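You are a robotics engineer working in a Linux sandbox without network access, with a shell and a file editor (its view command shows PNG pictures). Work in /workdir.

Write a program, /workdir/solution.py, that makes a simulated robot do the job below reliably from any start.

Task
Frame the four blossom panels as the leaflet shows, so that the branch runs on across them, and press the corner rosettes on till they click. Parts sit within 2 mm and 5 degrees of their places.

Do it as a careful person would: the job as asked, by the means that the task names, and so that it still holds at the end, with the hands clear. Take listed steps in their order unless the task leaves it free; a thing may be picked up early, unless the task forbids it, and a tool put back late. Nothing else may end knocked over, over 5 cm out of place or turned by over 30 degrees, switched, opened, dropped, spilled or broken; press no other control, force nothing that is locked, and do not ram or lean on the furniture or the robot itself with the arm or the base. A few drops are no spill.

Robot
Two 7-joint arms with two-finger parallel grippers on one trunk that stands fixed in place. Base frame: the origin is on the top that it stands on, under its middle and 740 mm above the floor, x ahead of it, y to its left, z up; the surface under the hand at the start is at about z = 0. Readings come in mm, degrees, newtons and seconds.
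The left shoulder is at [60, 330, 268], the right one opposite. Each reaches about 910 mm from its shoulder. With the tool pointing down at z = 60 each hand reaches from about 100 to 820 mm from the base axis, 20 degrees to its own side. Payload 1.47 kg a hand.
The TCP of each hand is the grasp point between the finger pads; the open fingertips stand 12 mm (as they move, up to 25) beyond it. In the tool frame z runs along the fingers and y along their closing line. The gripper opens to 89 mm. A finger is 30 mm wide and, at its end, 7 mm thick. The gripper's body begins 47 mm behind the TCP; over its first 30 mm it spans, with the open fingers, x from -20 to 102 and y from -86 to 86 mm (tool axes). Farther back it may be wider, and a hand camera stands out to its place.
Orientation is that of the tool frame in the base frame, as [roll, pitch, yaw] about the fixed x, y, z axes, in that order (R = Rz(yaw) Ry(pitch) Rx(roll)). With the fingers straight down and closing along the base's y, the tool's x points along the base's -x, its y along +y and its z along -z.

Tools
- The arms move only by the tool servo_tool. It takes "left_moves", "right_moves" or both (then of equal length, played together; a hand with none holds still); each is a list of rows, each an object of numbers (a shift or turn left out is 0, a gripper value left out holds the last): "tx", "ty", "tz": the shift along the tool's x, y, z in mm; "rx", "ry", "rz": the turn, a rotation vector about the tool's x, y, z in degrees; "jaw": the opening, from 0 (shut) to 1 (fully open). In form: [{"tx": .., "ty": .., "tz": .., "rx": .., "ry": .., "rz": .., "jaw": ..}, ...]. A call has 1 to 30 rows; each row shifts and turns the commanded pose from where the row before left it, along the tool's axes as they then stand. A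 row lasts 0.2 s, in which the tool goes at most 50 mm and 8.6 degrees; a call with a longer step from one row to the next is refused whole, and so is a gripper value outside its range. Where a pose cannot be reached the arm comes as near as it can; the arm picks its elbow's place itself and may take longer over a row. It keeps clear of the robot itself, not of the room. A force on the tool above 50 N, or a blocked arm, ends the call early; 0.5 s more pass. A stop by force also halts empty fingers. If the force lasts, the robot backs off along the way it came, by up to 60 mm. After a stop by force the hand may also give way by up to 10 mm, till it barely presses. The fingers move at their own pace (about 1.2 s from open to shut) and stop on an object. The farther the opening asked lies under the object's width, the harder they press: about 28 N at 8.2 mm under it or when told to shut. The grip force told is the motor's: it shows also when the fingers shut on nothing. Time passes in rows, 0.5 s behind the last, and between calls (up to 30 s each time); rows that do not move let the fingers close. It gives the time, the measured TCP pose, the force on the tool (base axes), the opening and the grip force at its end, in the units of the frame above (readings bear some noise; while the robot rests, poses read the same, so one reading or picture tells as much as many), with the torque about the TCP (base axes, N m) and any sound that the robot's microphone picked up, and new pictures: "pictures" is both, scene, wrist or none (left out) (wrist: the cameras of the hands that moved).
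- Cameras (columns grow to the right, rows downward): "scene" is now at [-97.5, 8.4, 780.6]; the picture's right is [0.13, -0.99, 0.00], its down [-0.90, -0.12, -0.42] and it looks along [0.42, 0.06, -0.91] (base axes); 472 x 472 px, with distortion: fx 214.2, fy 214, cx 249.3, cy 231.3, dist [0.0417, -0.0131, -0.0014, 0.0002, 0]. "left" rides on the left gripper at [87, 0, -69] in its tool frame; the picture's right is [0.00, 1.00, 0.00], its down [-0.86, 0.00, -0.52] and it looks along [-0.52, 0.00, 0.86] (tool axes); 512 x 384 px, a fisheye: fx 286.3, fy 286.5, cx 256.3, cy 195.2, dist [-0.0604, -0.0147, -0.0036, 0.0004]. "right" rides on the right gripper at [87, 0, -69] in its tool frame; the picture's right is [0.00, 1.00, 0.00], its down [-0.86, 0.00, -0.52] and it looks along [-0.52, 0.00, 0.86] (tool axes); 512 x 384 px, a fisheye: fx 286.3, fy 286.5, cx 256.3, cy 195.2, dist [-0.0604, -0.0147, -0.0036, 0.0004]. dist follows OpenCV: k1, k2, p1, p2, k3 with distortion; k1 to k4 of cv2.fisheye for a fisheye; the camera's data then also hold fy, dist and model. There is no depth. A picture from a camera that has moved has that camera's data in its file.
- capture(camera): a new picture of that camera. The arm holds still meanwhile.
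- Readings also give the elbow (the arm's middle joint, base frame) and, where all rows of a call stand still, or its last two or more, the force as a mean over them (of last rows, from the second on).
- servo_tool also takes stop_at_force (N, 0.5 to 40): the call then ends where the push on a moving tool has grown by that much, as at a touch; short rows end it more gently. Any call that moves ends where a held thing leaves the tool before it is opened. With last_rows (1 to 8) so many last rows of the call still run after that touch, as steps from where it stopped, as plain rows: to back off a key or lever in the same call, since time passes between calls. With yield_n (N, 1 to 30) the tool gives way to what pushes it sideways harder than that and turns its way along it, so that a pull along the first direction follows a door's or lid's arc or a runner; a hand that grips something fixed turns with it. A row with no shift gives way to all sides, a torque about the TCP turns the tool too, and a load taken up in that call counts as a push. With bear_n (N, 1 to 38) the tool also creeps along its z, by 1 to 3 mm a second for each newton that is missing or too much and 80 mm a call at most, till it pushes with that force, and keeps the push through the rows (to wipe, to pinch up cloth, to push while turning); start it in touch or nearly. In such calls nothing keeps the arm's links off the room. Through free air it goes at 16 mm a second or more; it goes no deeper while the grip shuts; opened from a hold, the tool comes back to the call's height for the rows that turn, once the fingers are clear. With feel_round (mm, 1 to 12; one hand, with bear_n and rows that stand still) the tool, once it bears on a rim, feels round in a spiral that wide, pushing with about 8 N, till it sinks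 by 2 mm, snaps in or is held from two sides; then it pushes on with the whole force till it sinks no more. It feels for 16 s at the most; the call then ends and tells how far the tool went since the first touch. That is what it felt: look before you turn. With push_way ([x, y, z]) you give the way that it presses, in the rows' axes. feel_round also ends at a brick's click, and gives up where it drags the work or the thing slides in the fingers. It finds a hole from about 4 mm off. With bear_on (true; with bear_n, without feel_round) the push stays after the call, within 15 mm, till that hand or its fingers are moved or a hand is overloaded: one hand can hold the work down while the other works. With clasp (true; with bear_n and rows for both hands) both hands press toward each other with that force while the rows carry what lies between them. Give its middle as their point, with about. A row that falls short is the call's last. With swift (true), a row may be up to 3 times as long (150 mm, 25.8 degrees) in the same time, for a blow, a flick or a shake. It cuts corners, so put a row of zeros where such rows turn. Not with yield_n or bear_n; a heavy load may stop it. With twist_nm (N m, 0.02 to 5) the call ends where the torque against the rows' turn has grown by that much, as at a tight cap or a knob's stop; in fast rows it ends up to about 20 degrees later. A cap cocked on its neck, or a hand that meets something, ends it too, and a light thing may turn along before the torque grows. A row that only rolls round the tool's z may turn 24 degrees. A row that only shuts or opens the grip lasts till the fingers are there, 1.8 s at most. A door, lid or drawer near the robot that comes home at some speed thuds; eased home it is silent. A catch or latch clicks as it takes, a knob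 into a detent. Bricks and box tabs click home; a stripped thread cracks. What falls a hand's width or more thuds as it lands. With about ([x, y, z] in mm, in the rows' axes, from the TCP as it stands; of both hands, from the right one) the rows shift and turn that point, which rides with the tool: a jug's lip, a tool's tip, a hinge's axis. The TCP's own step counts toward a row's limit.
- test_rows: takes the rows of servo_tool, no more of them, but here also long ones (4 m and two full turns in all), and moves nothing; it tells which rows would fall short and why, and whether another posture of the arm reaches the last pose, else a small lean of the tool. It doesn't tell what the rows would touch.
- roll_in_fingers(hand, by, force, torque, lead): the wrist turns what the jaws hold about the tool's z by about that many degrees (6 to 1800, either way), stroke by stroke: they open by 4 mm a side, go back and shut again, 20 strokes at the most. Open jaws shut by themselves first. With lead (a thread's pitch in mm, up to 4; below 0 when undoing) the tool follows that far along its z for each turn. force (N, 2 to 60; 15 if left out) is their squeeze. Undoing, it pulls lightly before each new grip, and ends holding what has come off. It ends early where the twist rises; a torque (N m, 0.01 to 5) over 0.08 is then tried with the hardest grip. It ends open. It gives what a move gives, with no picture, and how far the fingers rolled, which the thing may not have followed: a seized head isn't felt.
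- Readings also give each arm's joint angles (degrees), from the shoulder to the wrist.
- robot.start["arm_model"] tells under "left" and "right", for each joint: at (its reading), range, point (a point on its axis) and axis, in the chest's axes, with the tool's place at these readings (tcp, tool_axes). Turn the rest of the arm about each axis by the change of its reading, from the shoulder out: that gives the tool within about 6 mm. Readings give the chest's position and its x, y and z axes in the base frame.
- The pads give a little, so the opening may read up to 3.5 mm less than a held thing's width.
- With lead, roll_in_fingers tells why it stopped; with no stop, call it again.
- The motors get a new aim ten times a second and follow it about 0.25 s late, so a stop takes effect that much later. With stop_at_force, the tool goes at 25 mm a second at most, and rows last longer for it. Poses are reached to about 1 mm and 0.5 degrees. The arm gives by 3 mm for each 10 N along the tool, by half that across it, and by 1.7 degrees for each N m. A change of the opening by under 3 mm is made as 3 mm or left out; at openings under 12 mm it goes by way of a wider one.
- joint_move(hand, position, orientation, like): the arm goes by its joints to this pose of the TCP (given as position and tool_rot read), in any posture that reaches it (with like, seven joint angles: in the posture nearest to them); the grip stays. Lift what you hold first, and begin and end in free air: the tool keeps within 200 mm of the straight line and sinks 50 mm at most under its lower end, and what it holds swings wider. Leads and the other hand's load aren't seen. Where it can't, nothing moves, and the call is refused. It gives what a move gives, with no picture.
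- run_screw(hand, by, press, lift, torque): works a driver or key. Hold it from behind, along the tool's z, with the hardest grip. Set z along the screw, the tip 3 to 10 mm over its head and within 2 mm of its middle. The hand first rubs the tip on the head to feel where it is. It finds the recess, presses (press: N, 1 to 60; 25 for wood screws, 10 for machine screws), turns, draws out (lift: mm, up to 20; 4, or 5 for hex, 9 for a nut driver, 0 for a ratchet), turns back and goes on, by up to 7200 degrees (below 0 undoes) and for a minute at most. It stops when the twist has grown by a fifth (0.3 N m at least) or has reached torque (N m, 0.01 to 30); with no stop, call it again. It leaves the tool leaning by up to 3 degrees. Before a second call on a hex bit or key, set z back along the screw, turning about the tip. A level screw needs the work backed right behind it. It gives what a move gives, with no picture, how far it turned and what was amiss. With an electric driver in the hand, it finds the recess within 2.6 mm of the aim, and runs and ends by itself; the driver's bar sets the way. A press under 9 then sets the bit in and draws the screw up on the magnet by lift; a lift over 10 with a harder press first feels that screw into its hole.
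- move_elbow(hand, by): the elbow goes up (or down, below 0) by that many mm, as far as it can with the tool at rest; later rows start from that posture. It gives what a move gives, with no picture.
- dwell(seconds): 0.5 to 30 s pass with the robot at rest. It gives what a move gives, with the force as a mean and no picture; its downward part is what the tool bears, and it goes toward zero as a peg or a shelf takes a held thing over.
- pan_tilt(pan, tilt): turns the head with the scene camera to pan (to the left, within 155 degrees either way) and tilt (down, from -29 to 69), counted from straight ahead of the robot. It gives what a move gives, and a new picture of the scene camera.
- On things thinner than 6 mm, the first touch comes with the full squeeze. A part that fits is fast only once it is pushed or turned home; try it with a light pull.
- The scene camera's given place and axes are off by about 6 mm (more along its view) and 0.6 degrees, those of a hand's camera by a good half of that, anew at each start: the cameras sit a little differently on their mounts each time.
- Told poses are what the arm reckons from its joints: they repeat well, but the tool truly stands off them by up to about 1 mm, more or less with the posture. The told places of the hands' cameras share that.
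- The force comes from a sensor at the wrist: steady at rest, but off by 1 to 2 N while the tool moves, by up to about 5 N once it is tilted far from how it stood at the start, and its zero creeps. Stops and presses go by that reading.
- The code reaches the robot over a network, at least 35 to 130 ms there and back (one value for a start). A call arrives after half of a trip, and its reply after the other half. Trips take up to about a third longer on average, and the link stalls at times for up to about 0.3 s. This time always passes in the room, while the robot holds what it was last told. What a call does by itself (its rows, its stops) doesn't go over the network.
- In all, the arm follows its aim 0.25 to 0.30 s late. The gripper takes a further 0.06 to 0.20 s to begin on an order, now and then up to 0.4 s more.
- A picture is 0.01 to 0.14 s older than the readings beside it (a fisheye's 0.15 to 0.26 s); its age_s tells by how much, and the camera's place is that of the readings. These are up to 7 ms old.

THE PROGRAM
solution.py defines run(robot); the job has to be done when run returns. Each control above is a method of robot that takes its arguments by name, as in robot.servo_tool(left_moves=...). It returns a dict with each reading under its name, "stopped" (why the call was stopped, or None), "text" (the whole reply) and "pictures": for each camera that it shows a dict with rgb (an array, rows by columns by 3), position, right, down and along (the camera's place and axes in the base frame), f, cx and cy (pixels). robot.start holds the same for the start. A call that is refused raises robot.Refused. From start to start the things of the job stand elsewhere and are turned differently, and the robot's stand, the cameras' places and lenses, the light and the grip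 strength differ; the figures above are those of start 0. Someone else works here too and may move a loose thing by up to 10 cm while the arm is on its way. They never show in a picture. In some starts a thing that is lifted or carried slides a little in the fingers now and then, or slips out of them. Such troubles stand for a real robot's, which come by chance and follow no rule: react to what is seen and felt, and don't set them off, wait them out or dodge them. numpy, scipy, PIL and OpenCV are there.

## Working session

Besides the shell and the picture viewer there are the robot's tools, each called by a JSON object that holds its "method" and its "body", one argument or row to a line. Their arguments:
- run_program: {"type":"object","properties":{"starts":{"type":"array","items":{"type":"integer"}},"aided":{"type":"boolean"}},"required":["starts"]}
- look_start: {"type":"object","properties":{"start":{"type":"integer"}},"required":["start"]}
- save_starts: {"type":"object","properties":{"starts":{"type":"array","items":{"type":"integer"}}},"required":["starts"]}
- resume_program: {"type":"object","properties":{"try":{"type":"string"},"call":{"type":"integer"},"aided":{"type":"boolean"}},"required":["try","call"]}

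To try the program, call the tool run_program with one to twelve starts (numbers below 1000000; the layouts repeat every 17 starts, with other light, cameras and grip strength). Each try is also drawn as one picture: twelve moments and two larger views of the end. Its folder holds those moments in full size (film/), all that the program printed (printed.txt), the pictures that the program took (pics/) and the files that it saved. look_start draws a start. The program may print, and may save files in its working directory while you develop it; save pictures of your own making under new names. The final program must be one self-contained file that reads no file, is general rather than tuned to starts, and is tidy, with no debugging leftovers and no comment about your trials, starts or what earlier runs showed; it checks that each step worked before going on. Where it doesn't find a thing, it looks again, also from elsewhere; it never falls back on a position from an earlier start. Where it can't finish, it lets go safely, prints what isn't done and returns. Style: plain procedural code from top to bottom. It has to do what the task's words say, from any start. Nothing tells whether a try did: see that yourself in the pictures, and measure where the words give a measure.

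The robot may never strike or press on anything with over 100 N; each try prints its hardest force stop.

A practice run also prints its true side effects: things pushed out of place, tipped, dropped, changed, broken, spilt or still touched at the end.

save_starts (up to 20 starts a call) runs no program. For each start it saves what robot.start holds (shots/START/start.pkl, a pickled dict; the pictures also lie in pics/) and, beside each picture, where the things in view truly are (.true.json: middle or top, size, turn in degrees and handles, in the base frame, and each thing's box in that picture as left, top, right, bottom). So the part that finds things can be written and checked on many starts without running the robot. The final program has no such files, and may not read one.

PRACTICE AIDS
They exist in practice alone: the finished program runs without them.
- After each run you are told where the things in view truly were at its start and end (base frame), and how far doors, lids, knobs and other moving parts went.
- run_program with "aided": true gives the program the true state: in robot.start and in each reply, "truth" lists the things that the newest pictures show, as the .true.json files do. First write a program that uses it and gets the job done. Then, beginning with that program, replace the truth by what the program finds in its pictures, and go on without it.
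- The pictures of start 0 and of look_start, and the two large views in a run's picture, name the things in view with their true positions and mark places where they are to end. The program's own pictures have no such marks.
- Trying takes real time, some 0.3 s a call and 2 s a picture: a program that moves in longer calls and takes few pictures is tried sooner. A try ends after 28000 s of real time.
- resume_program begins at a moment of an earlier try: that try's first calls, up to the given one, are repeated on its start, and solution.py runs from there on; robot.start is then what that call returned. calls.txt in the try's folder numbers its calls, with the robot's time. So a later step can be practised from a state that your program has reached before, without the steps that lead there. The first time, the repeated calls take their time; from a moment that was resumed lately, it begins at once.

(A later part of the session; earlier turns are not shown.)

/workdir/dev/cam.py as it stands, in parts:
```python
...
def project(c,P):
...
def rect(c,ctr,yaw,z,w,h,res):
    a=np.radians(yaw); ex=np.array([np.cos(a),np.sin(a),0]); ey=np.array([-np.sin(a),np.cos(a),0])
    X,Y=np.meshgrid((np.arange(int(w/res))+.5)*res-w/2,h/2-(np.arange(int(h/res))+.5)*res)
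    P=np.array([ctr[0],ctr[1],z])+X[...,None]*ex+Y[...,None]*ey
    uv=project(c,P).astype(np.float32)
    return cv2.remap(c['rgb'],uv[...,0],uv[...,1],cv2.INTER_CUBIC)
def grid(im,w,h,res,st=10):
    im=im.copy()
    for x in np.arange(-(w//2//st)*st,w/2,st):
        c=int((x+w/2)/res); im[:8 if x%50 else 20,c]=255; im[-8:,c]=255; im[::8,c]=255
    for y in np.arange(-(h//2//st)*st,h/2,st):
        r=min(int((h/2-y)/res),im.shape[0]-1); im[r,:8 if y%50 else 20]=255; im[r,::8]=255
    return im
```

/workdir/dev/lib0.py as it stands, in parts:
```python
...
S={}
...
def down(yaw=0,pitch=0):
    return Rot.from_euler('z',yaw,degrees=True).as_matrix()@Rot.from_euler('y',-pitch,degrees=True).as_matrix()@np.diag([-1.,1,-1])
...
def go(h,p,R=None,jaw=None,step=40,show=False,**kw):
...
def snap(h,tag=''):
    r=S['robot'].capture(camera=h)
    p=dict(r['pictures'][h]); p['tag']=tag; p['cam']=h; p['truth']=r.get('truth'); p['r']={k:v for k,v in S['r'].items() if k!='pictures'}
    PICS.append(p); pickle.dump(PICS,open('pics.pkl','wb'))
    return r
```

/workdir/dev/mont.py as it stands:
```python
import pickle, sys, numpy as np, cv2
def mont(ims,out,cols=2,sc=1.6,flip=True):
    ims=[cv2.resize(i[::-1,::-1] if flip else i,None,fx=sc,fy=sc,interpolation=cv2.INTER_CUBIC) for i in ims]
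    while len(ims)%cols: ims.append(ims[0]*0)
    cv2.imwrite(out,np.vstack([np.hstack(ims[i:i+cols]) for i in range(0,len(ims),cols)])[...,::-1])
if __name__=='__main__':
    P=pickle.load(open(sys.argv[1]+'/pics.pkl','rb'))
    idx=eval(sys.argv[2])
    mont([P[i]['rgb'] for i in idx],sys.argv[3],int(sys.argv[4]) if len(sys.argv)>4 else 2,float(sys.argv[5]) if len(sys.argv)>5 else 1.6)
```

{"method": "run_program", "body": {
  "starts": [0]
}}

```text
start 0: the program ran to its end; ended at 31 s after 24 calls; force stops 0; side effects: none; picture: runs/005_start0/film.png
truly, at the start (base frame, mm): frame back board middle [266.0, 78.0, 20.0], turned -93.0 degrees; white blossom panel middle [507.0, -244.0, 9.0], turned -65.0 degrees; pink blossom panel middle [294.0, -148.0, 9.0], turned -101.0 degrees; red blossom panel middle [458.0, 55.0, 9.0], turned -4.0 degrees; blue blossom panel middle [487.0, -407.0, 9.0], turned 150.0 degrees; long gilt moulding middle [302.0, 278.0, 10.0], turned -3.0 degrees; short gilt moulding middle [351.0, 408.0, 10.0], turned 180.0 degrees; long gilt moulding middle [274.0, 360.0, 10.0], turned -3.0 degrees; short gilt moulding middle [339.0, 559.0, 10.0], turned 98.0 degrees; corner rosette middle [270.0, -314.0, 8.0], turned 31.0 degrees; corner rosette middle [63.0, -172.0, 8.0], turned -54.0 degrees; corner rosette middle [159.0, -206.0, 8.0], turned -160.0 degrees; corner rosette middle [331.0, -226.0, 8.0], turned 110.0 degrees; leaflet middle [665.0, 125.0, 133.0], turned -89.0 degrees
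truly, at the end (base frame, mm): frame back board middle [266.0, 78.0, 20.0], turned -93.0 degrees; white blossom panel middle [507.0, -244.0, 9.0], turned -65.0 degrees; pink blossom panel middle [294.0, -148.0, 9.0], turned -101.0 degrees; red blossom panel middle [458.0, 55.0, 9.0], turned -4.0 degrees; blue blossom panel middle [487.0, -407.0, 9.0], turned 150.0 degrees; long gilt moulding middle [302.0, 278.0, 10.0], turned -3.0 degrees; short gilt moulding middle [351.0, 408.0, 10.0], turned 180.0 degrees; long gilt moulding middle [274.0, 360.0, 10.0], turned -3.0 degrees; short gilt moulding middle [339.0, 559.0, 10.0], turned 98.0 degrees; corner rosette middle [270.0, -314.0, 8.0], turned 31.0 degrees; corner rosette middle [63.0, -172.0, 8.0], turned -54.0 degrees; corner rosette middle [159.0, -206.0, 8.0], turned -160.0 degrees; corner rosette middle [331.0, -226.0, 8.0], turned 110.0 degrees; leaflet middle [665.0, 125.0, 133.0], turned -89.0 degrees
.8 stop None t 1.2
   J [41.6, -16.0, -9.0, 138.1, -3.0, 57.8, -145.4] [42.1, 357.2, 564.0]
left -> [380. 130. 150.] got [380.1, 128.4, 163.9] [-168.1, 40.7, 121.4] F [-0.1, -0.7, 1.1] gap 88.8 stop None t 4.3
   J [92.8, -115.5, -82.0, 156.8, -86.8, 74.8, -175.4] [124.9, 595.0, 148.0]
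right -> [ 380. -120.  150.] got [378.7, -121.9, 156.5] [-179.9, -0.2, -92.4] F [0.2, -0.2, -0.1] gap 88.8 stop None t 8.2
   J [145.9, -115.5, -54.8, 133.3, -86.8, 132.5, -175.4] [313.9, -450.1, 169.0]
right jaw 1 gap 88.8 grip 0.1 F [-0.1, -0.1, -0.4] None
right jaw 0.62 gap 54.9 grip 0.0 F [-0.1, -0.1, -0.4] None
right jaw 0.4 gap 36.0 grip 0.0 F [0.0, -0.3, -0.3] None
right jaw 0 gap 0.0 grip 23.0 F [-0.2, -0.1, -0.3] None
right -> [ 380. -120.  150.] got [380.5, -119.7, 150.1] [-179.9, 0.2, 179.8] F [0.1, -0.4, 0.1] gap 0.0 stop None t 17.7
   J [133.2, -94.2, -67.0, 134.3, -76.8, 109.4, -91.0] [295.9, -511.0, 267.0]
right -> [ 380. -120.  150.] got [379.0, -119.1, 150.1] [179.7, 0.4, -92.6] F [0.1, 0.3, 0.3] gap 0.0 stop None t 21.0
   J [145.1, -115.9, -56.1, 133.6, -87.4, 131.2, -175.6] [311.8, -451.8, 166.0]
right -> [ 380. -120.  150.] got [378.9, -119.3, 151.7] [179.9, 0.2, -92.8] F [-0.1, -0.3, 0.3] gap 0.0 stop None t 21.9
   J [145.3, -115.5, -55.9, 133.4, -87.2, 131.4, -175.3] [313.0, -452.0, 168.0]
left -> [380. 130. 250.] got [379.8, 129.5, 250.5] [-179.8, 0.1, 90.1] F [-0.5, -0.1, 0.0] gap 88.8 stop None t 24.2
   J [148.6, -100.0, -46.5, 123.1, -72.2, 131.5, -175.3] [331.1, 451.1, 253.0]
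left -> [300. 100. 250.] got [369.2, 125.8, 250.9] [-177.5, 5.5, 83.7] F [-0.1, -0.1, 0.3] gap 88.8 stop None t 25.3
   J [164.0, -115.7, -31.0, 123.4, -78.0, 146.5, -175.4] [339.9, 382.0, 180.9]
left -> [300. 200. 250.] got [368.3, 126.4, 251.0] [-177.5, 5.3, 83.2] F [-0.1, -0.3, -0.3] gap 88.8 stop None t 26.3
   J [163.9, -115.6, -31.1, 123.4, -77.6, 146.5, -175.6] [340.0, 383.2, 182.1]
left -> [300. 500. 250.] got [351.5, 209.5, 252.9] [-177.8, 3.8, 85.2] F [-0.2, 0.1, 0.4] gap 88.8 stop None t 27.6
   J [149.7, -115.7, -30.5, 129.8, -66.4, 147.0, -175.2] [317.9, 450.0, 182.2]
right -> [ 380. -220.  250.] got [377.4, -152.6, 185.3] [179.8, 0.2, -92.2] F [0.1, 0.0, 0.6] gap 0.0 stop None t 28.7
   J [145.6, -115.8, -48.0, 133.0, -81.9, 137.3, -175.6] [312.0, -455.0, 171.9]
right -> [ 150. -100.  250.] got [214.6, -112.7, 233.3] [179.6, 35.3, -91.2] F [0.3, 0.1, -0.1] gap 0.0 stop None t 30.6
   J [105.6, -115.6, -51.6, 168.0, -59.8, 87.4, -175.2] [174.0, -586.8, 171.1]
```

```bash
cd /workdir; d=$(ls -d runs/* | tail -1); cut -c1-250 $d/printed.txt; python3 dev/mont.py $d "[0,1,2,4,6,7]" dev/a.png 2 1.4
```

```text
left -> [380. 130. 200.] got [379.8, 129.7, 200.0] [179.9, 0.0, 180.0] F [-0.5, -0.5, 0.3] gap 88.8 stop None t 1.2
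   J [41.6, -16.0, -9.0, 138.1, -3.0, 57.8, -145.4] [42.1, 357.2, 564.0]
left -> [380. 130. 150.] got [380.1, 128.4, 163.9] [-168.1, 40.7, 121.4] F [-0.1, -0.7, 1.1] gap 88.8 stop None t 4.3
   J [92.8, -115.5, -82.0, 156.8, -86.8, 74.8, -175.4] [124.9, 595.0, 148.0]
right -> [ 380. -120.  150.] got [378.7, -121.9, 156.5] [-179.9, -0.2, -92.4] F [0.2, -0.2, -0.1] gap 88.8 stop None t 8.2
   J [145.9, -115.5, -54.8, 133.3, -86.8, 132.5, -175.4] [313.9, -450.1, 169.0]
right jaw 1 gap 88.8 grip 0.1 F [-0.1, -0.1, -0.4] None
right jaw 0.62 gap 54.9 grip 0.0 F [-0.1, -0.1, -0.4] None
right jaw 0.4 gap 36.0 grip 0.0 F [0.0, -0.3, -0.3] None
right jaw 0 gap 0.0 grip 23.0 F [-0.2, -0.1, -0.3] None
right -> [ 380. -120.  150.] got [380.5, -119.7, 150.1] [-179.9, 0.2, 179.8] F [0.1, -0.4, 0.1] gap 0.0 stop None t 17.7
   J [133.2, -94.2, -67.0, 134.3, -76.8, 109.4, -91.0] [295.9, -511.0, 267.0]
right -> [ 380. -120.  150.] got [379.0, -119.1, 150.1] [179.7, 0.4, -92.6] F [0.1, 0.3, 0.3] gap 0.0 stop None t 21.0
   J [145.1, -115.9, -56.1, 133.6, -87.4, 131.2, -175.6] [311.8, -451.8, 166.0]
right -> [ 380. -120.  150.] got [378.9, -119.3, 151.7] [179.9, 0.2, -92.8] F [-0.1, -0.3, 0.3] gap 0.0 stop None t 21.9
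   J [145.3, -115.5, -55.9, 133.4, -87.2, 131.4, -175.3] [313.0, -452.0, 168.0]
left -> [380. 130. 250.] got [379.8, 129.5, 250.5] [-179.8, 0.1, 90.1] F [-0.5, -0.1, 0.0] gap 88.8 stop None t 24.2
   J [148.6, -100.0, -46.5, 123.1, -72.2, 131.5, -175.3] [331.1, 451.1, 253.0]
left -> [300. 100. 250.] got [369.2, 125.8, 250.9] [-177.5, 5.5, 83.7] F [-0.1, -0.1, 0.3] gap 88.8 stop None t 25.3
   J [164.0, -115.7, -31.0, 123.4, -78.0, 146.5, -175.4] [339.9, 382.0, 180.9]
left -> [300. 200. 250.] got [368.3, 126.4, 251.0] [-177.5, 5.3, 83.2] F [-0.1, -0.3, -0.3] gap 88.8 stop None t 26.3
   J [163.9, -115.6, -31.1, 123.4, -77.6, 146.5, -175.6] [340.0, 383.2, 182.1]
left -> [300. 500. 250.] got [351.5, 209.5, 252.9] [-177.8, 3.8, 85.2] F [-0.2, 0.1, 0.4] gap 88.8 stop None t 27.6
   J [149.7, -115.7, -30.5, 129.8, -66.4, 147.0, -175.2] [317.9, 450.0, 182.2]
right -> [ 380. -220.  250.] got [377.4, -152.6, 185.3] [179.8, 0.2, -92.2] F [0.1, 0.0, 0.6] gap 0.0 stop None t 28.7
   J [145.6, -115.8, -48.0, 133.0, -81.9, 137.3, -175.6] [312.0, -455.0, 171.9]
right -> [ 150. -100.  250.] got [214.6, -112.7, 233.3] [179.6, 35.3, -91.2] F [0.3, 0.1, -0.1] gap 0.0 stop None t 30.6
   J [105.6, -115.6, -51.6, 168.0, -59.8, 87.4, -175.2] [174.0, -586.8, 171.1]
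```

View /workdir/dev/a.png

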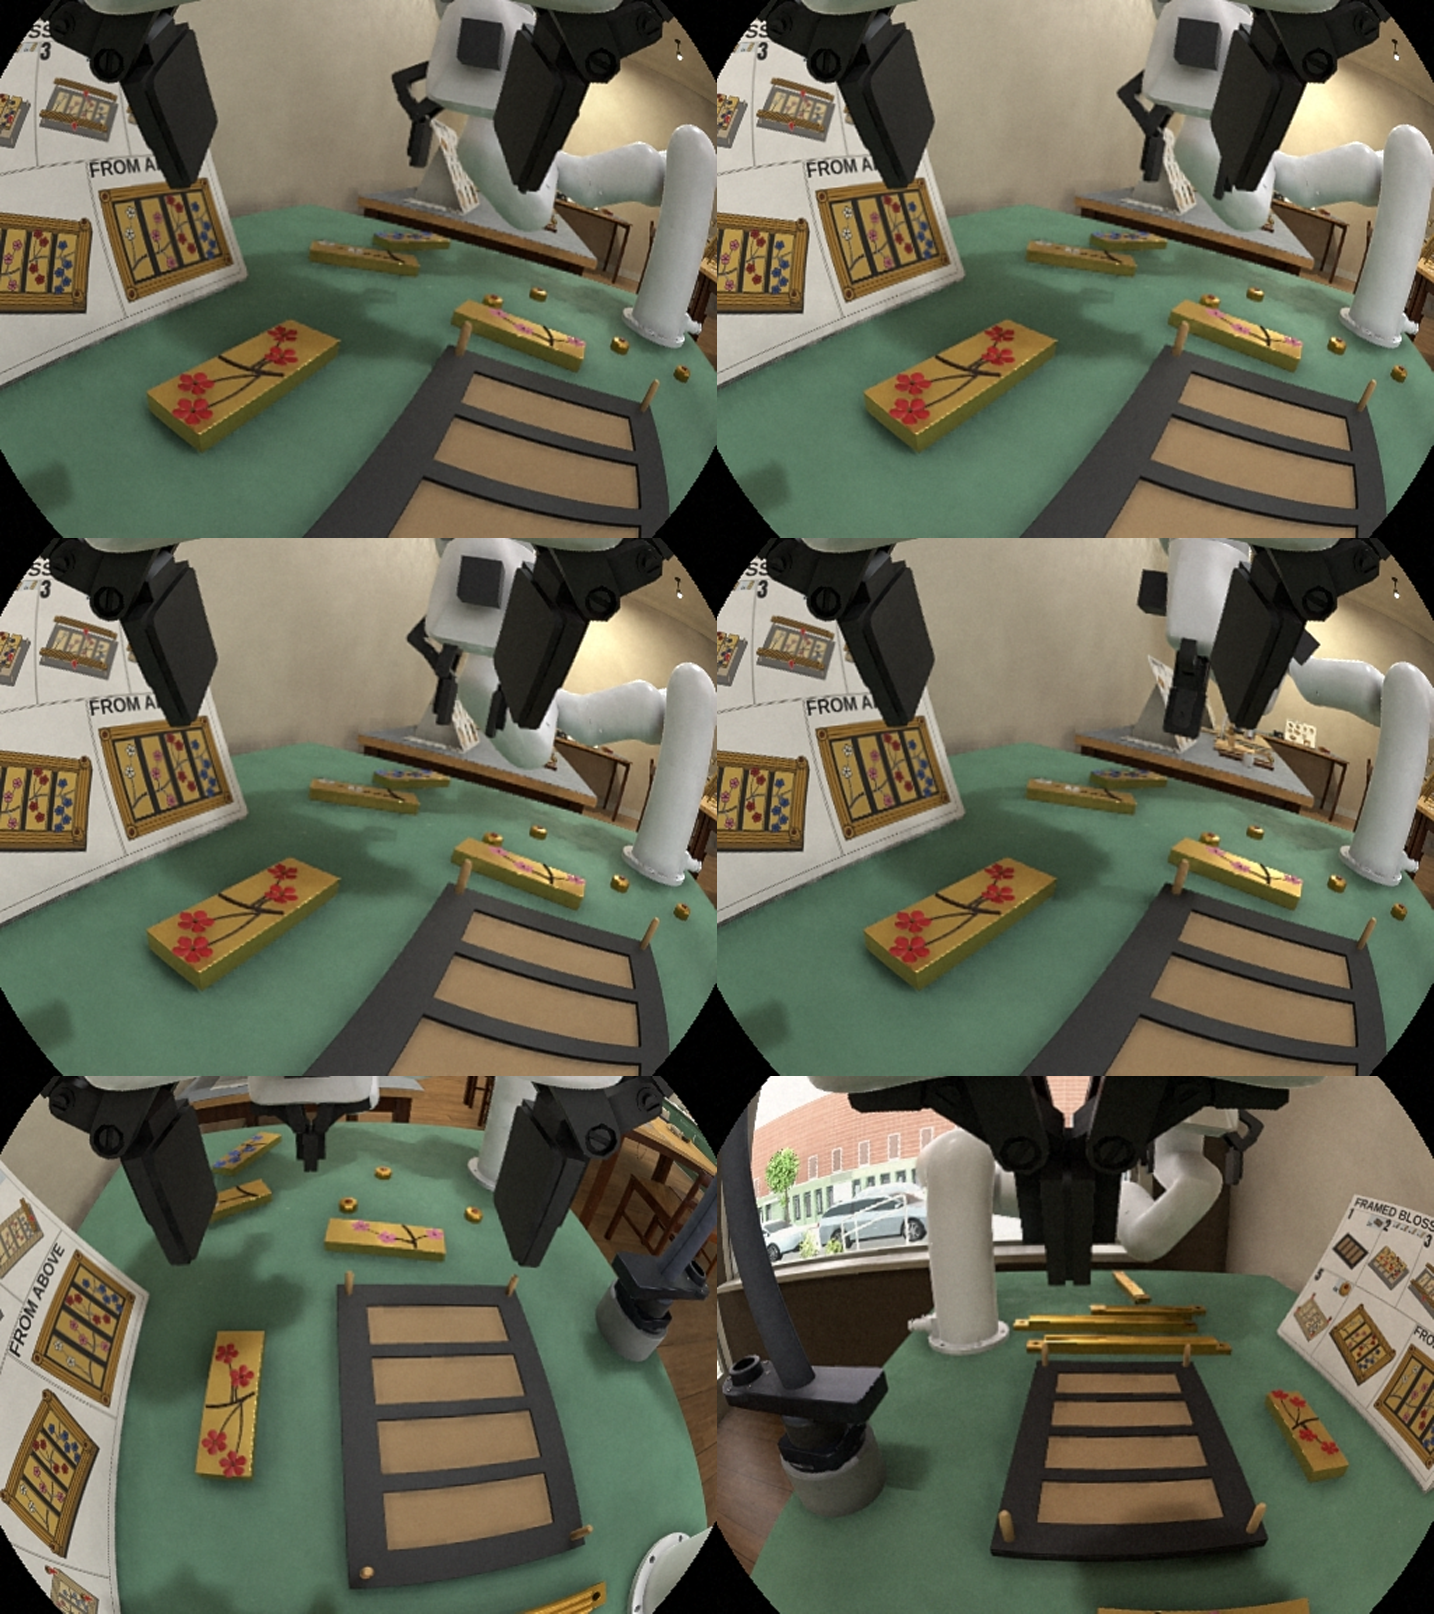

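```bash
cd /workdir; cat dev/lib0.py > solution.py; cat >> solution.py <<'E'
def J(h): print('   J',S['r'][h+'_joint angles'],S['r'][h+'_elbow'])
def shot(h):
    S['r']=S['robot'].dwell(seconds=0.5); J(h); snap(h)
def over(h,c,z,yaw,pitch):
    R=down(yaw,pitch); look=R@np.array([-.36,0,.93]); cam=np.array([c[0],c[1],10])-look*z
    go(h,cam-R@np.array([87,0,-69]),R); shot(h)
def run(robot):
    S['robot']=robot; S['r']=robot.start
    c=(266,78)
    go('right',[400,-400,300],down(-60))
    for z,yaw,pitch in((260,0,-20),(180,0,0),(200,45,0),(180,90,0),(260,90,-20),(200,135,0),(180,180,0),(150,180,0),(260,180,-20),(200,225,0),(160,135,0),(160,90,0),(160,45,0)):
        over('left',c,z,yaw,pitch)
    go('left',[400,400,300],down(60))
    for z,yaw,pitch in((260,0,-20),(180,0,0),(200,-45,0),(180,-90,0),(260,-90,-20),(200,-135,0),(180,-180,0),(150,-180,0),(260,-180,-20),(200,-225,0),(160,-135,0),(160,-90,0),(160,-45,0)):
        over('right',c,z,yaw,pitch)
E
cat > dev/col.py <<'E'
import sys; sys.path.insert(0,'dev')
from cam import *
import json
from scipy.spatial.transform import Rotation as Rot
ims=[]
for s,c in ((1,'right'),(4,'left'),(6,'left'),(7,'left'),(8,'right'),(9,'right'),(10,'left'),(13,'right'),(14,'left')):
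    d=pickle.load(open(f'shots/{s}/start.pkl','rb'))
    im=d['pictures'][c]['rgb']; L=np.log(cv2.GaussianBlur(im.astype(np.float32),(0,0),0.8)+4)
    a=L[...,0]-L[...,1]; b=L[...,2]-L[...,1]
    m=(a<-0.1)&(b<-0.05)&(L[...,1]>3.5)
    a0,b0=np.median(a[m]),np.median(b[m]); print(s,c,np.median(im[m],0),a0.round(2),b0.round(2),np.percentile(a[m],[5,95]).round(2),np.percentile(b[m],[5,95]).round(2))
    A=np.clip((a-a0)*250+60,0,255); B=np.clip(-(b-b0)*150+100,0,255)
    ims.append(np.hstack([im,np.dstack([A]*3).astype(np.uint8),np.dstack([B]*3).astype(np.uint8)]))
cv2.imwrite('dev/a.png',np.vstack([ims[i] for i in (0,2,4,8)])[...,::-1])
E
python3 dev/col.py
```

```text
1 right [74. 94. 72.] -0.22 -0.26 [-0.26 -0.18] [-0.3  -0.21]
4 left [101. 128. 102.] -0.22 -0.22 [-0.24 -0.19] [-0.25 -0.2 ]
6 left [100. 122.  87.] -0.18 -0.33 [-0.21 -0.13] [-0.39 -0.29]
7 left [102. 115.  84.] -0.12 -0.29 [-0.14 -0.1 ] [-0.32 -0.27]
8 right [112. 134.  97.] -0.16 -0.31 [-0.19 -0.12] [-0.42 -0.28]
9 right [60. 78. 59.] -0.25 -0.27 [-0.28 -0.2 ] [-0.34 -0.24]
10 left [ 92. 122.  93.] -0.27 -0.26 [-0.29 -0.21] [-0.34 -0.24]
13 right [ 89. 111.  79.] -0.2 -0.32 [-0.22 -0.16] [-0.41 -0.3 ]
14 left [ 92. 121.  97.] -0.26 -0.23 [-0.28 -0.2 ] [-0.27 -0.2 ]
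```

{"method": "run_program", "body": {
  "starts": [0]
}}

```text
start 0: the program ran to its end; ended at 88 s after 80 calls; force stops 0; side effects: none; picture: runs/006_start0/film.png
truly, at the start (base frame, mm): frame back board middle [266.0, 78.0, 20.0], turned -93.0 degrees; white blossom panel middle [507.0, -244.0, 9.0], turned -65.0 degrees; pink blossom panel middle [294.0, -148.0, 9.0], turned -101.0 degrees; red blossom panel middle [458.0, 55.0, 9.0], turned -4.0 degrees; blue blossom panel middle [487.0, -407.0, 9.0], turned 150.0 degrees; long gilt moulding middle [302.0, 278.0, 10.0], turned -3.0 degrees; short gilt moulding middle [351.0, 408.0, 10.0], turned 180.0 degrees; long gilt moulding middle [274.0, 360.0, 10.0], turned -3.0 degrees; short gilt moulding middle [339.0, 559.0, 10.0], turned 98.0 degrees; corner rosette middle [270.0, -314.0, 8.0], turned 31.0 degrees; corner rosette middle [63.0, -172.0, 8.0], turned -54.0 degrees; corner rosette middle [159.0, -206.0, 8.0], turned -160.0 degrees; corner rosette middle [331.0, -226.0, 8.0], turned 110.0 degrees; leaflet middle [665.0, 125.0, 133.0], turned -89.0 degrees
truly, at the end (base frame, mm): frame back board middle [266.0, 78.0, 20.0], turned -93.0 degrees; white blossom panel middle [507.0, -244.0, 9.0], turned -65.0 degrees; pink blossom panel middle [294.0, -148.0, 9.0], turned -101.0 degrees; red blossom panel middle [458.0, 55.0, 9.0], turned -4.0 degrees; blue blossom panel middle [487.0, -407.0, 9.0], turned 150.0 degrees; long gilt moulding middle [302.0, 278.0, 10.0], turned -3.0 degrees; short gilt moulding middle [351.0, 408.0, 10.0], turned 180.0 degrees; long gilt moulding middle [274.0, 360.0, 10.0], turned -3.0 degrees; short gilt moulding middle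 [339.0, 559.0, 10.0], turned 98.0 degrees; corner rosette middle [270.0, -314.0, 8.0], turned 31.0 degrees; corner rosette middle [63.0, -172.0, 8.0], turned -54.0 degrees; corner rosette middle [159.0, -206.0, 8.0], turned -160.0 degrees; corner rosette middle [331.0, -226.0, 8.0], turned 110.0 degrees; leaflet middle [665.0, 125.0, 133.0], turned -89.0 degrees
ap 88.8 stop None t 45.5
right -> [318.9  78.  174.6] got [319.2, 78.4, 174.8] [-179.8, -19.8, 180.0] F [-0.2, 0.1, 0.4] gap 88.8 stop None t 49.0
   J [67.9, 16.0, -19.0, 105.8, 20.7, 73.7, -139.5] [123.9, -217.0, 535.9]
right -> [288.2  78.  108.4] got [287.5, 78.1, 108.1] [-180.0, -0.2, 179.8] F [0.3, -0.5, -0.5] gap 88.8 stop None t 51.6
   J [77.6, 9.6, -17.1, 127.0, 4.3, 43.8, -122.2] [96.0, -236.9, 549.0]
right -> [276.6  67.4 127. ] got [277.2, 67.6, 127.7] [179.9, -0.3, 135.0] F [0.1, -0.4, 0.2] gap 88.8 stop None t 54.8
   J [79.6, 4.9, -18.4, 129.3, 2.4, 45.9, -75.6] [90.1, -259.9, 555.9]
right -> [266.   55.8 108.4] got [265.9, 55.2, 108.3] [179.9, 0.1, 89.9] F [0.0, -0.7, -0.1] gap 88.8 stop None t 57.9
   J [80.1, 4.3, -18.3, 133.6, 1.9, 42.4, -29.6] [89.1, -262.1, 555.9]
right -> [266.   25.1 174.6] got [265.7, 25.6, 174.6] [-179.9, -20.0, 89.8] F [0.7, 0.4, 0.1] gap 88.8 stop None t 60.6
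   J [83.1, -19.3, -27.2, 150.1, 4.4, 30.6, -37.3] [77.0, -385.1, 560.0]
right -> [255.4  67.4 127. ] got [255.6, 67.1, 127.1] [-179.9, 0.0, 45.2] F [0.2, -0.6, 0.2] gap 88.8 stop None t 64.0
   J [78.3, 3.0, -14.7, 131.4, 1.2, 45.6, 17.7] [86.0, -267.9, 558.0]
right -> [243.8  78.  108.4] got [243.5, 77.9, 108.9] [179.9, 0.1, -0.2] F [0.0, 0.1, 0.3] gap 88.8 stop None t 67.4
   J [79.6, 6.1, -14.0, 131.2, 2.2, 43.1, 64.2] [87.0, -251.9, 554.0]
right -> [233.   78.   80.5] got [233.1, 77.8, 79.8] [179.9, -0.1, -0.1] F [0.4, -0.1, 0.4] gap 88.8 stop None t 69.6
   J [79.9, 8.8, -12.8, 133.6, 3.0, 37.8, 64.9] [88.0, -238.1, 549.8]
right -> [213.1  78.  174.6] got [213.7, 78.0, 174.7] [-179.8, -19.9, 0.0] F [0.0, -0.2, -0.5] gap 88.8 stop None t 72.3
   J [86.0, -5.3, -8.5, 134.3, -26.9, 49.5, 94.8] [70.1, -306.1, 564.7]
right -> [255.4  88.6 127. ] got [255.0, 88.7, 126.5] [179.8, -0.2, -45.2] F [0.3, -0.5, -0.1] gap 88.8 stop None t 75.7
   J [77.8, 6.5, -12.9, 127.2, 1.8, 46.7, 108.8] [88.9, -250.0, 553.2]
right -> [245.2  57.2  89.8] got [245.0, 56.8, 89.9] [180.0, 0.0, 45.3] F [0.3, -0.1, 0.1] gap 88.8 stop None t 80.0
   J [70.0, 5.1, -5.6, 136.1, 0.8, 38.9, 18.6] [90.9, -257.8, 554.9]
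right -> [266.   48.6  89.8] got [266.4, 49.4, 89.8] [180.0, 0.0, 89.8] F [0.2, -0.2, 0.1] gap 88.8 stop None t 83.3
   J [64.8, 5.4, -3.3, 135.7, 0.5, 38.9, -28.8] [96.8, -258.9, 554.8]
right -> [286.8  57.2  89.8] got [287.4, 57.4, 90.1] [-180.0, 0.0, 135.0] F [0.5, 0.0, 0.1] gap 88.8 stop None t 86.5
   J [59.5, 8.3, 0.1, 131.9, 0.0, 39.8, -75.3] [108.0, -248.8, 550.0]
```

View /workdir/dev/a.png

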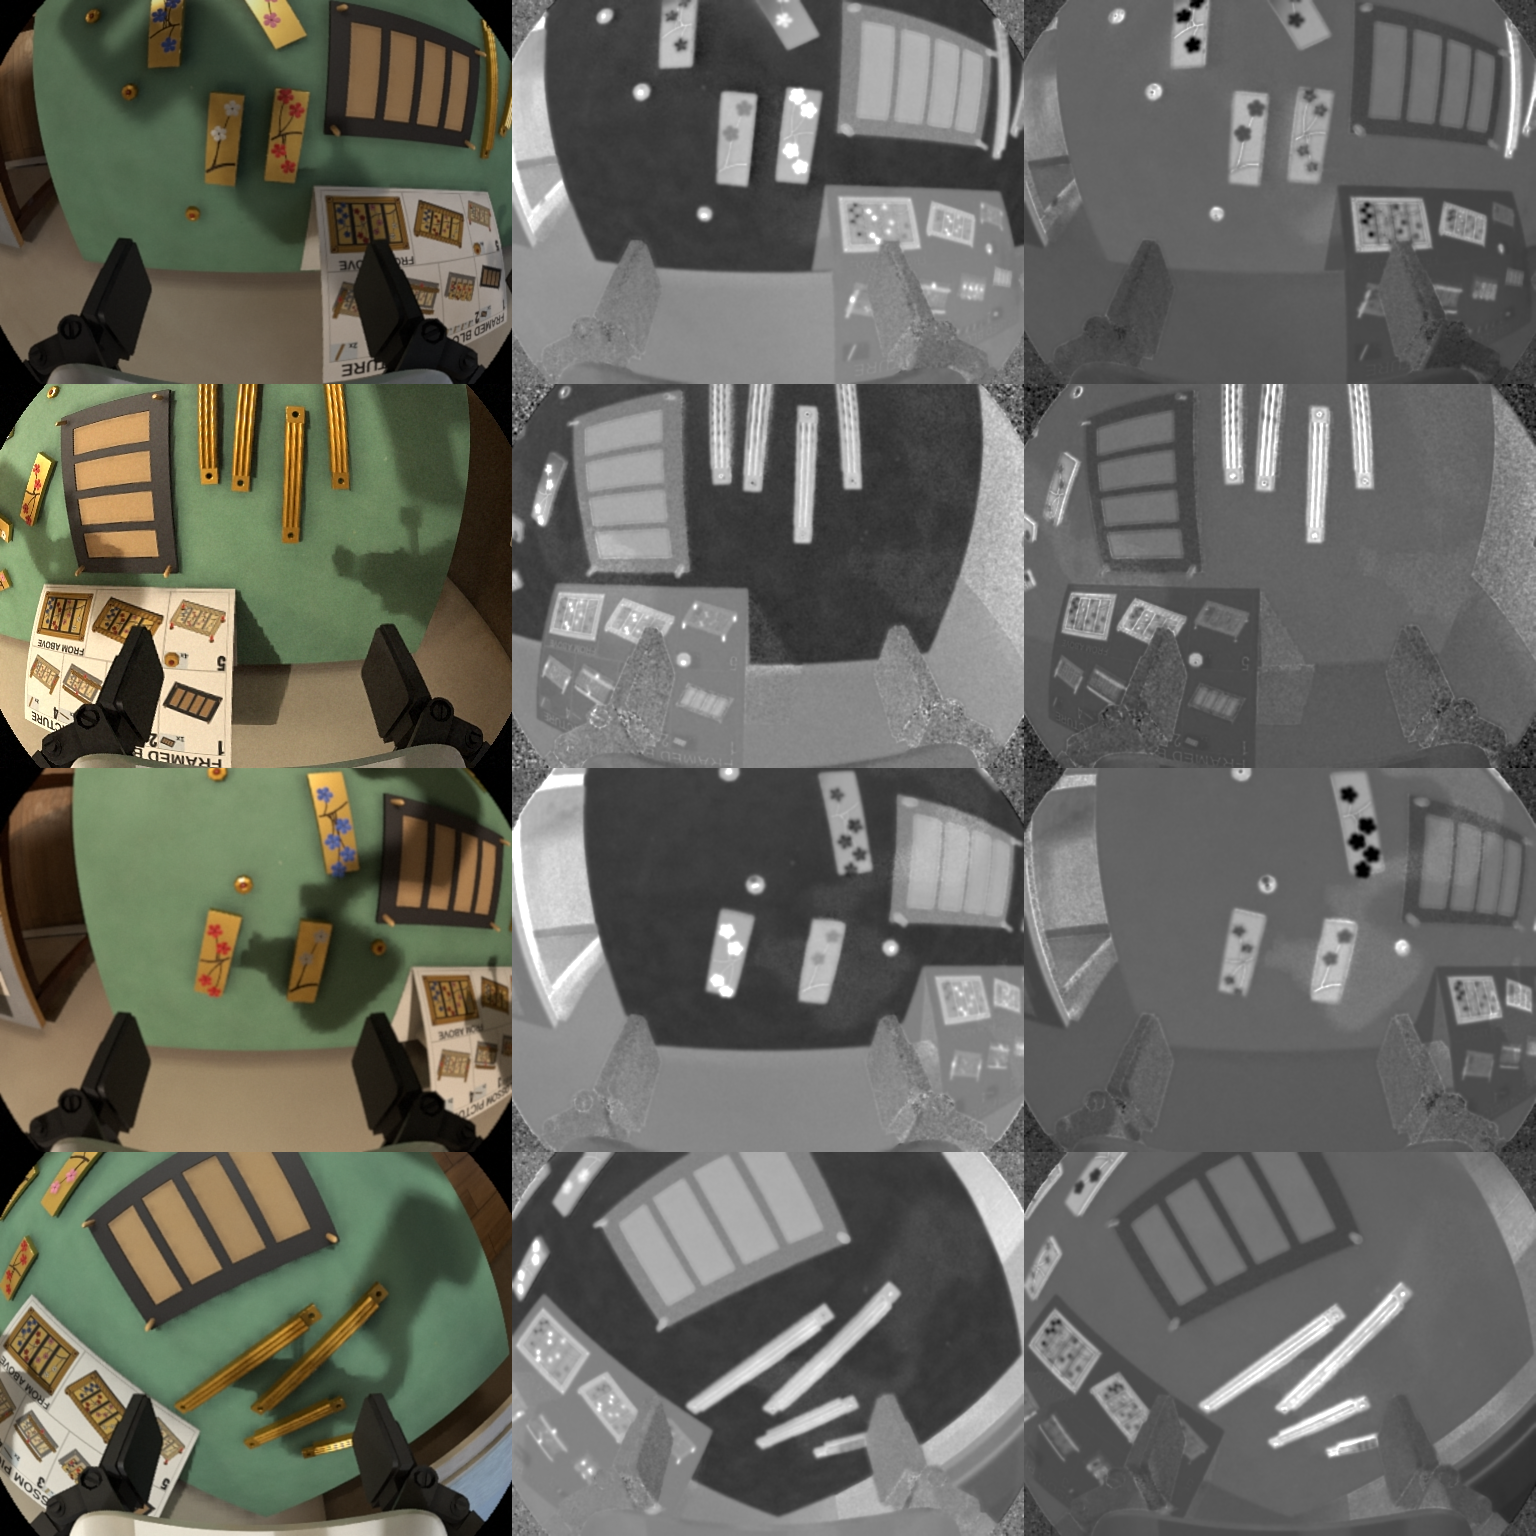

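```bash
cd /workdir; cat > dev/cal.py <<'E'
import sys; sys.path.insert(0,'dev')
from cam import *
from scipy.spatial.transform import Rotation as Rot
from scipy.optimize import least_squares
from scipy.ndimage import map_coordinates, gaussian_filter1d
np.set_printoptions(suppress=True,linewidth=200,precision=2)
def T(R,p): M=np.eye(4); M[:3,:3]=R; M[:3,3]=p; return M
def exp6(v): return T(Rot.from_rotvec(v[3:6],degrees=True).as_matrix(),v[:3])
def log6(M): return np.r_[M[:3,3],Rot.from_matrix(M[:3,:3]).as_rotvec(degrees=True)]
def camT(p):
    U,_,V=np.linalg.svd(np.array([p['right'],p['down'],p['along']]).T); return T(U@V,p['position'])
def proj(p,C,X):
    return project(dict(p,position=C[:3,3],right=C[:3,0],down=C[:3,1],along=C[:3,2]),X)
def pockets(eye,g):
    w,l,pitch,zf,zt=g; P=[];N=[]
    for k in range(4):
        cx=(k-1.5)*pitch
        for n,half,ln,m in(((1,0),w,l,14),((-1,0),w,l,14),((0,1),l,w,6),((0,-1),l,w,6)):
            n=np.array(n); t=np.array([-n[1],n[0]])
            xy=np.array([cx,0])+n*half/2+np.linspace(-.42,.42,m)[:,None]*ln*t
            z=zf if (eye[:2]-xy[0])@n<0 else zt
            P.append(np.c_[xy,np.full(m,z)]); N.append(np.tile([*n,0],(m,1)))
    return np.vstack(P),np.vstack(N).astype(float)
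def measure(p,C,P,N,F,rng):
    u=proj(p,C,P); t=proj(p,C,P+np.cross([0,0,1],N))-u; t/=np.linalg.norm(t,axis=1)[:,None]
    n=t[:,::-1]*[1,-1]; n*=np.sign(((proj(p,C,P+N)-u)*n).sum(1))[:,None]
    s=np.arange(-rng-1,rng+1.01,.25)
    pr=0
    for o in(-1.5,0,1.5):
        q=u[:,None]+s[None,:,None]*n[:,None]+o*t[:,None]
        pr=pr+map_coordinates(F,[q[...,1],q[...,0]],order=1,mode='nearest')/3
    g=-gaussian_filter1d(pr,3,axis=1,order=1,mode='nearest')*4
    i=np.clip(g[:,4:-4].argmax(1)+4,1,len(s)-2); r=np.arange(len(i))
    d=s[i]+.125*(g[r,i-1]-g[r,i+1])/np.minimum(g[r,i-1]-2*g[r,i]+g[r,i+1],-1e-6)
    ok=(g[r,i]>8)&(u[:,0]>8)&(u[:,0]<503)&(u[:,1]>8)&(u[:,1]<375)&(np.hypot(u[:,0]-256,u[:,1]-195)<265)&(abs(d)<rng)
    return u+d[:,None]*n,n,ok
if __name__=='__main__':
  PP=pickle.load(open(sys.argv[1]+'/pics.pkl','rb'))
  B=exp6(np.array([266,78,0,0,0,-93.])); g0=np.array([47.5,141.5,62,9,12])
  obs=[]
  for p in PP:
    F=p['rgb'][...,0].astype(float); C0=np.linalg.inv(B)@camT(p); v=np.zeros(6)
    for rng in(8,4,2,2):
        C=C0@exp6(v); P,N=pockets(C[:3,3],g0); m,n,ok=measure(p,C,P,N,F,rng)
        r=least_squares(lambda v:((proj(p,C0@exp6(v),P[ok])-m[ok])*n[ok]).sum(1),v,loss='cauchy',f_scale=.3+rng/10); v=r.x
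    ok[ok]=abs(r.fun)<1
    obs.append((p,C0@exp6(v),m,n,ok)); 
    h=p['cam']; TT=T(Rot.from_euler('xyz',p['r'][h+'_tool_rot'],degrees=True).as_matrix(),p['r'][h+'_position'])
    print(h,ok.sum(),np.std(r.fun[abs(r.fun)<1]).round(2),v,(np.linalg.inv(TT)@camT(p))[:3,3],camT(p)[:3,3]-(TT@[87,0,-69,1])[:3])
  pickle.dump(obs,open('dev/obs.pkl','wb'))
  for h in('left','right'):
   for src in('cam','tool'):
    O=[o for o in obs if o[0]['cam']==h]
    def base(p):
        if src=='cam': return camT(p)
        C=camT(p); TT=T(Rot.from_euler('xyz',p['r'][h+'_tool_rot'],degrees=True).as_matrix(),p['r'][h+'_position']); C[:3,3]=(TT@[87,0,-69,1])[:3]; return C
    def res(x):
        Bi=np.linalg.inv(B@exp6(x[6:12])); out=[]
        for p,C,m,n,ok in O:
            P,N=pockets(C[:3,3],[x[12],x[13],62,9,12])
            out.append(((proj(p,Bi@base(p)@exp6(x[:6]),P[ok])-m[ok])*n[ok]).sum(1))
        return np.concatenate(out)
    r=least_squares(res,np.r_[np.zeros(12),47.5,141.5]); print(h,src,np.std(r.fun).round(3),'mount',r.x[:6],'board',r.x[6:12],r.x[12:])
E
python3 dev/cal.py runs/006_start0; grep -A1 '^left' runs/006_start0/printed.txt | grep J
```

```text
left 160 0.24 [-1.39  2.31  1.89  0.3   0.11 -0.4 ] [ 88.35   0.5  -68.3 ] [-1.51  0.5  -0.2 ]
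left 160 0.29 [-1.21  0.72  2.71 -0.09  0.08 -0.39] [ 88.28   0.13 -68.85] [-1.28  0.14 -0.15]
left 147 0.24 [-1.46  0.86  2.42  0.2  -0.17 -0.48] [ 87.44   1.4  -68.95] [-1.3   0.67 -0.05]
left 136 0.29 [-3.5   0.05  1.75  0.27  0.25 -0.41] [ 86.42   1.55 -69.05] [-1.55  0.58  0.05]
left 160 0.25 [-2.94  0.2   1.09  0.25  0.1  -0.41] [ 86.25   2.2  -68.75] [-2.2   0.62 -0.49]
left 151 0.25 [-3.38 -2.05  0.86 -0.01  0.42 -0.32] [ 85.25   0.86 -68.65] [-1.84  0.63 -0.35]
left 155 0.28 [-0.23 -2.78  0.92 -0.13 -0.01 -0.47] [ 84.98  -0.37 -69.05] [-2.02  0.38  0.05]
left 147 0.26 [-0.57 -2.37  0.93 -0.04  0.01 -0.46] [ 84.98  -0.42 -68.75] [-2.02  0.42 -0.25]
left 160 0.24 [-0.1  -1.95  0.77  0.12 -0.01 -0.44] [ 84.8   -0.19 -69.28] [-2.16  0.18 -0.5 ]
left 147 0.24 [ 1.91 -0.94  1.23  0.2  -0.24 -0.52] [ 85.3   -1.28 -68.85] [-2.11 -0.3  -0.15]
left 144 0.29 [-3.03 -1.7   1.26 -0.01  0.3  -0.36] [ 85.51   1.22 -68.75] [-1.92  0.19 -0.25]
left 127 0.27 [-3.65  0.12  1.83  0.26  0.28 -0.39] [ 86.41   1.5  -68.7 ] [-1.5  0.6 -0.3]
left 141 0.3 [-2.46  1.02  2.43  0.2   0.03 -0.45] [ 87.85   1.38 -68.75] [-1.57  0.38 -0.25]
right 160 0.24 [-0.15 -1.72 -1.56  0.19  0.14 -0.2 ] [ 86.56  -0.74 -69.49] [ 0.58 -0.74  0.31]
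right 158 0.27 [-0.26 -2.82 -1.1  -0.17  0.18 -0.15] [ 86.82  -0.73 -69.55] [ 0.18 -0.73  0.55]
right 151 0.24 [-2.91 -2.97 -1.66  0.    0.58 -0.03] [ 86.09  -0.58 -69.4 ] [ 0.24 -1.06  0.4 ]
right 135 0.29 [-2.61 -1.8  -1.67  0.35  0.26 -0.15] [ 85.7    0.27 -69.4 ] [ 0.27 -1.3   0.4 ]
right 160 0.23 [-1.52 -1.17 -1.48  0.45  0.07 -0.25] [ 85.86  -0.1  -69.74] [-0.1  -1.32  0.31]
right 149 0.27 [-1.51 -1.8  -1.64  0.19 -0.18 -0.32] [ 86.12   0.88 -69.3 ] [ 0.   -1.24  0.3 ]
right 159 0.27 [-2.77 -2.22 -0.96 -0.12  0.04 -0.23] [ 86.78   0.87 -69.35] [-0.22 -0.87  0.35]
right 152 0.3 [-2.47 -1.86 -0.94 -0.08  0.01 -0.2 ] [ 86.82   0.7  -69.25] [-0.18 -0.7   0.25]
right 160 0.24 [-2.22 -1.95 -1.72  0.03 -0.03 -0.2 ] [ 86.65   0.76 -69.56] [-0.52 -0.76  0.41]
right 151 0.25 [-3.8  -1.06 -0.51 -0.07  0.45 -0.1 ] [ 87.43   0.75 -69.49] [-0.23 -0.83  0.5 ]
right 140 0.32 [-2.03 -1.95 -1.26  0.22 -0.02 -0.25] [ 86.21   0.65 -69.55] [-0.09 -1.02  0.55]
right 135 0.33 [-2.4  -1.9  -1.3   0.35  0.28 -0.18] [ 85.8    0.15 -69.5 ] [ 0.15 -1.2   0.5 ]
right 144 0.29 [-2.07 -2.84 -1.61  0.02  0.45 -0.06] [ 85.91  -0.51 -69.1 ] [ 0.4  -1.13  0.1 ]
left cam 0.241 mount [-1.33  0.65  1.95  0.32  0.22 -0.63] board [-0.21 -1.9   0.41  0.03 -0.06  0.23] [ 46.93 140.91]
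left tool 0.25 mount [-1.74  0.16  2.6   0.16  0.42 -1.03] board [-0.06 -0.18 -0.01  0.01 -0.    0.68] [ 46.93 140.94]
right cam 0.251 mount [-1.53 -1.45 -0.16  0.2   0.1  -0.11] board [ 1.34  0.36 -0.46 -0.   -0.11 -0.08] [ 46.91 140.88]
right tool 0.264 mount [-1.57 -0.89 -0.5   0.19  0.11 -0.08] board [ 0.5   0.25 -0.26 -0.01 -0.13 -0.11] [ 46.91 140.84]
   J [45.3, -4.4, -8.1, 129.8, 12.0, 71.2, -148.3] [85.8, 313.9, 563.9]
   J [47.3, -13.5, 0.6, 152.9, -0.1, 40.7, -132.3] [48.1, 342.1, 564.9]
   J [41.3, -19.7, 6.9, 154.7, 3.5, 44.8, -89.4] [18.1, 357.9, 561.1]
   J [34.7, -20.8, 14.4, 158.9, 7.8, 41.5, -47.8] [5.8, 350.9, 560.1]
   J [37.0, -45.0, -3.4, 166.8, 18.8, 48.3, -67.2] [-74.0, 435.0, 511.9]
   J [24.8, -25.1, 27.3, 156.8, 15.5, 46.8, -5.8] [-25.2, 342.9, 552.9]
   J [17.6, -23.8, 38.3, 157.3, 21.1, 44.0, 37.6] [-27.0, 322.9, 553.1]
   J [18.0, -20.2, 41.2, 160.2, 21.9, 37.4, 39.8] [-11.0, 317.0, 556.9]
   J [28.0, -51.4, 44.3, 162.6, 19.9, 50.5, 51.0] [-138.9, 393.9, 480.0]
   J [5.3, -27.8, 48.8, 152.9, 27.6, 49.6, 76.9] [-48.9, 301.0, 542.9]
   J [23.5, -22.2, 30.7, 161.6, 17.7, 39.1, -6.4] [-14.1, 333.1, 556.0]
   J [28.8, -19.0, 20.1, 160.7, 10.4, 37.7, -50.6] [7.9, 338.1, 561.0]
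   J [34.0, -14.1, 12.3, 157.0, 4.8, 37.0, -93.1] [36.0, 332.8, 565.1]
```

```bash
cd /workdir
cat > dev/t.py <<'E'
import sys; sys.path.insert(0,'dev')
from cal import *
P=pickle.load(open('runs/003_start0/pics.pkl','rb'))
M={'left':[-1.33,.65,1.95,.32,.22,-.63],'right':[-1.53,-1.45,-.16,.2,.1,-.11]}
for p in P:
    C=camT(p)@exp6(np.array(M[p['cam']])); p.update(position=C[:3,3],right=C[:3,0],down=C[:3,1],along=C[:3,2])
f=lambda i,c,y,z:grid(rect(P[i],c,y,z,50,50,.125),50,50,.125,5)
a=np.hstack([f(9,(302+128,278-6.7),-3,10),f(10,(274+128,360-6.7),-3,10),f(10,(351+82,408),0,20),f(11,(339+11.5,559-81),98,20)])
def crop(i,x,y,s=50):
    im=P[i]['rgb'][::-1,::-1]; return cv2.resize(im[y-s:y+s,x-s:x+s],(400,400),interpolation=cv2.INTER_CUBIC)
b=np.hstack([f(12,(331,-226),31*0+110,10),crop(12,254,170,40),crop(8,272,232,30),crop(9,446,320,30)])
c=np.hstack([crop(11,284,190),crop(10,366,335,48),crop(9,120,245),crop(9,55,180)])
cv2.imwrite('dev/a.png',np.vstack([a,b,c])[...,::-1])
E
python3 dev/t.py
```

```text
(no output)
```

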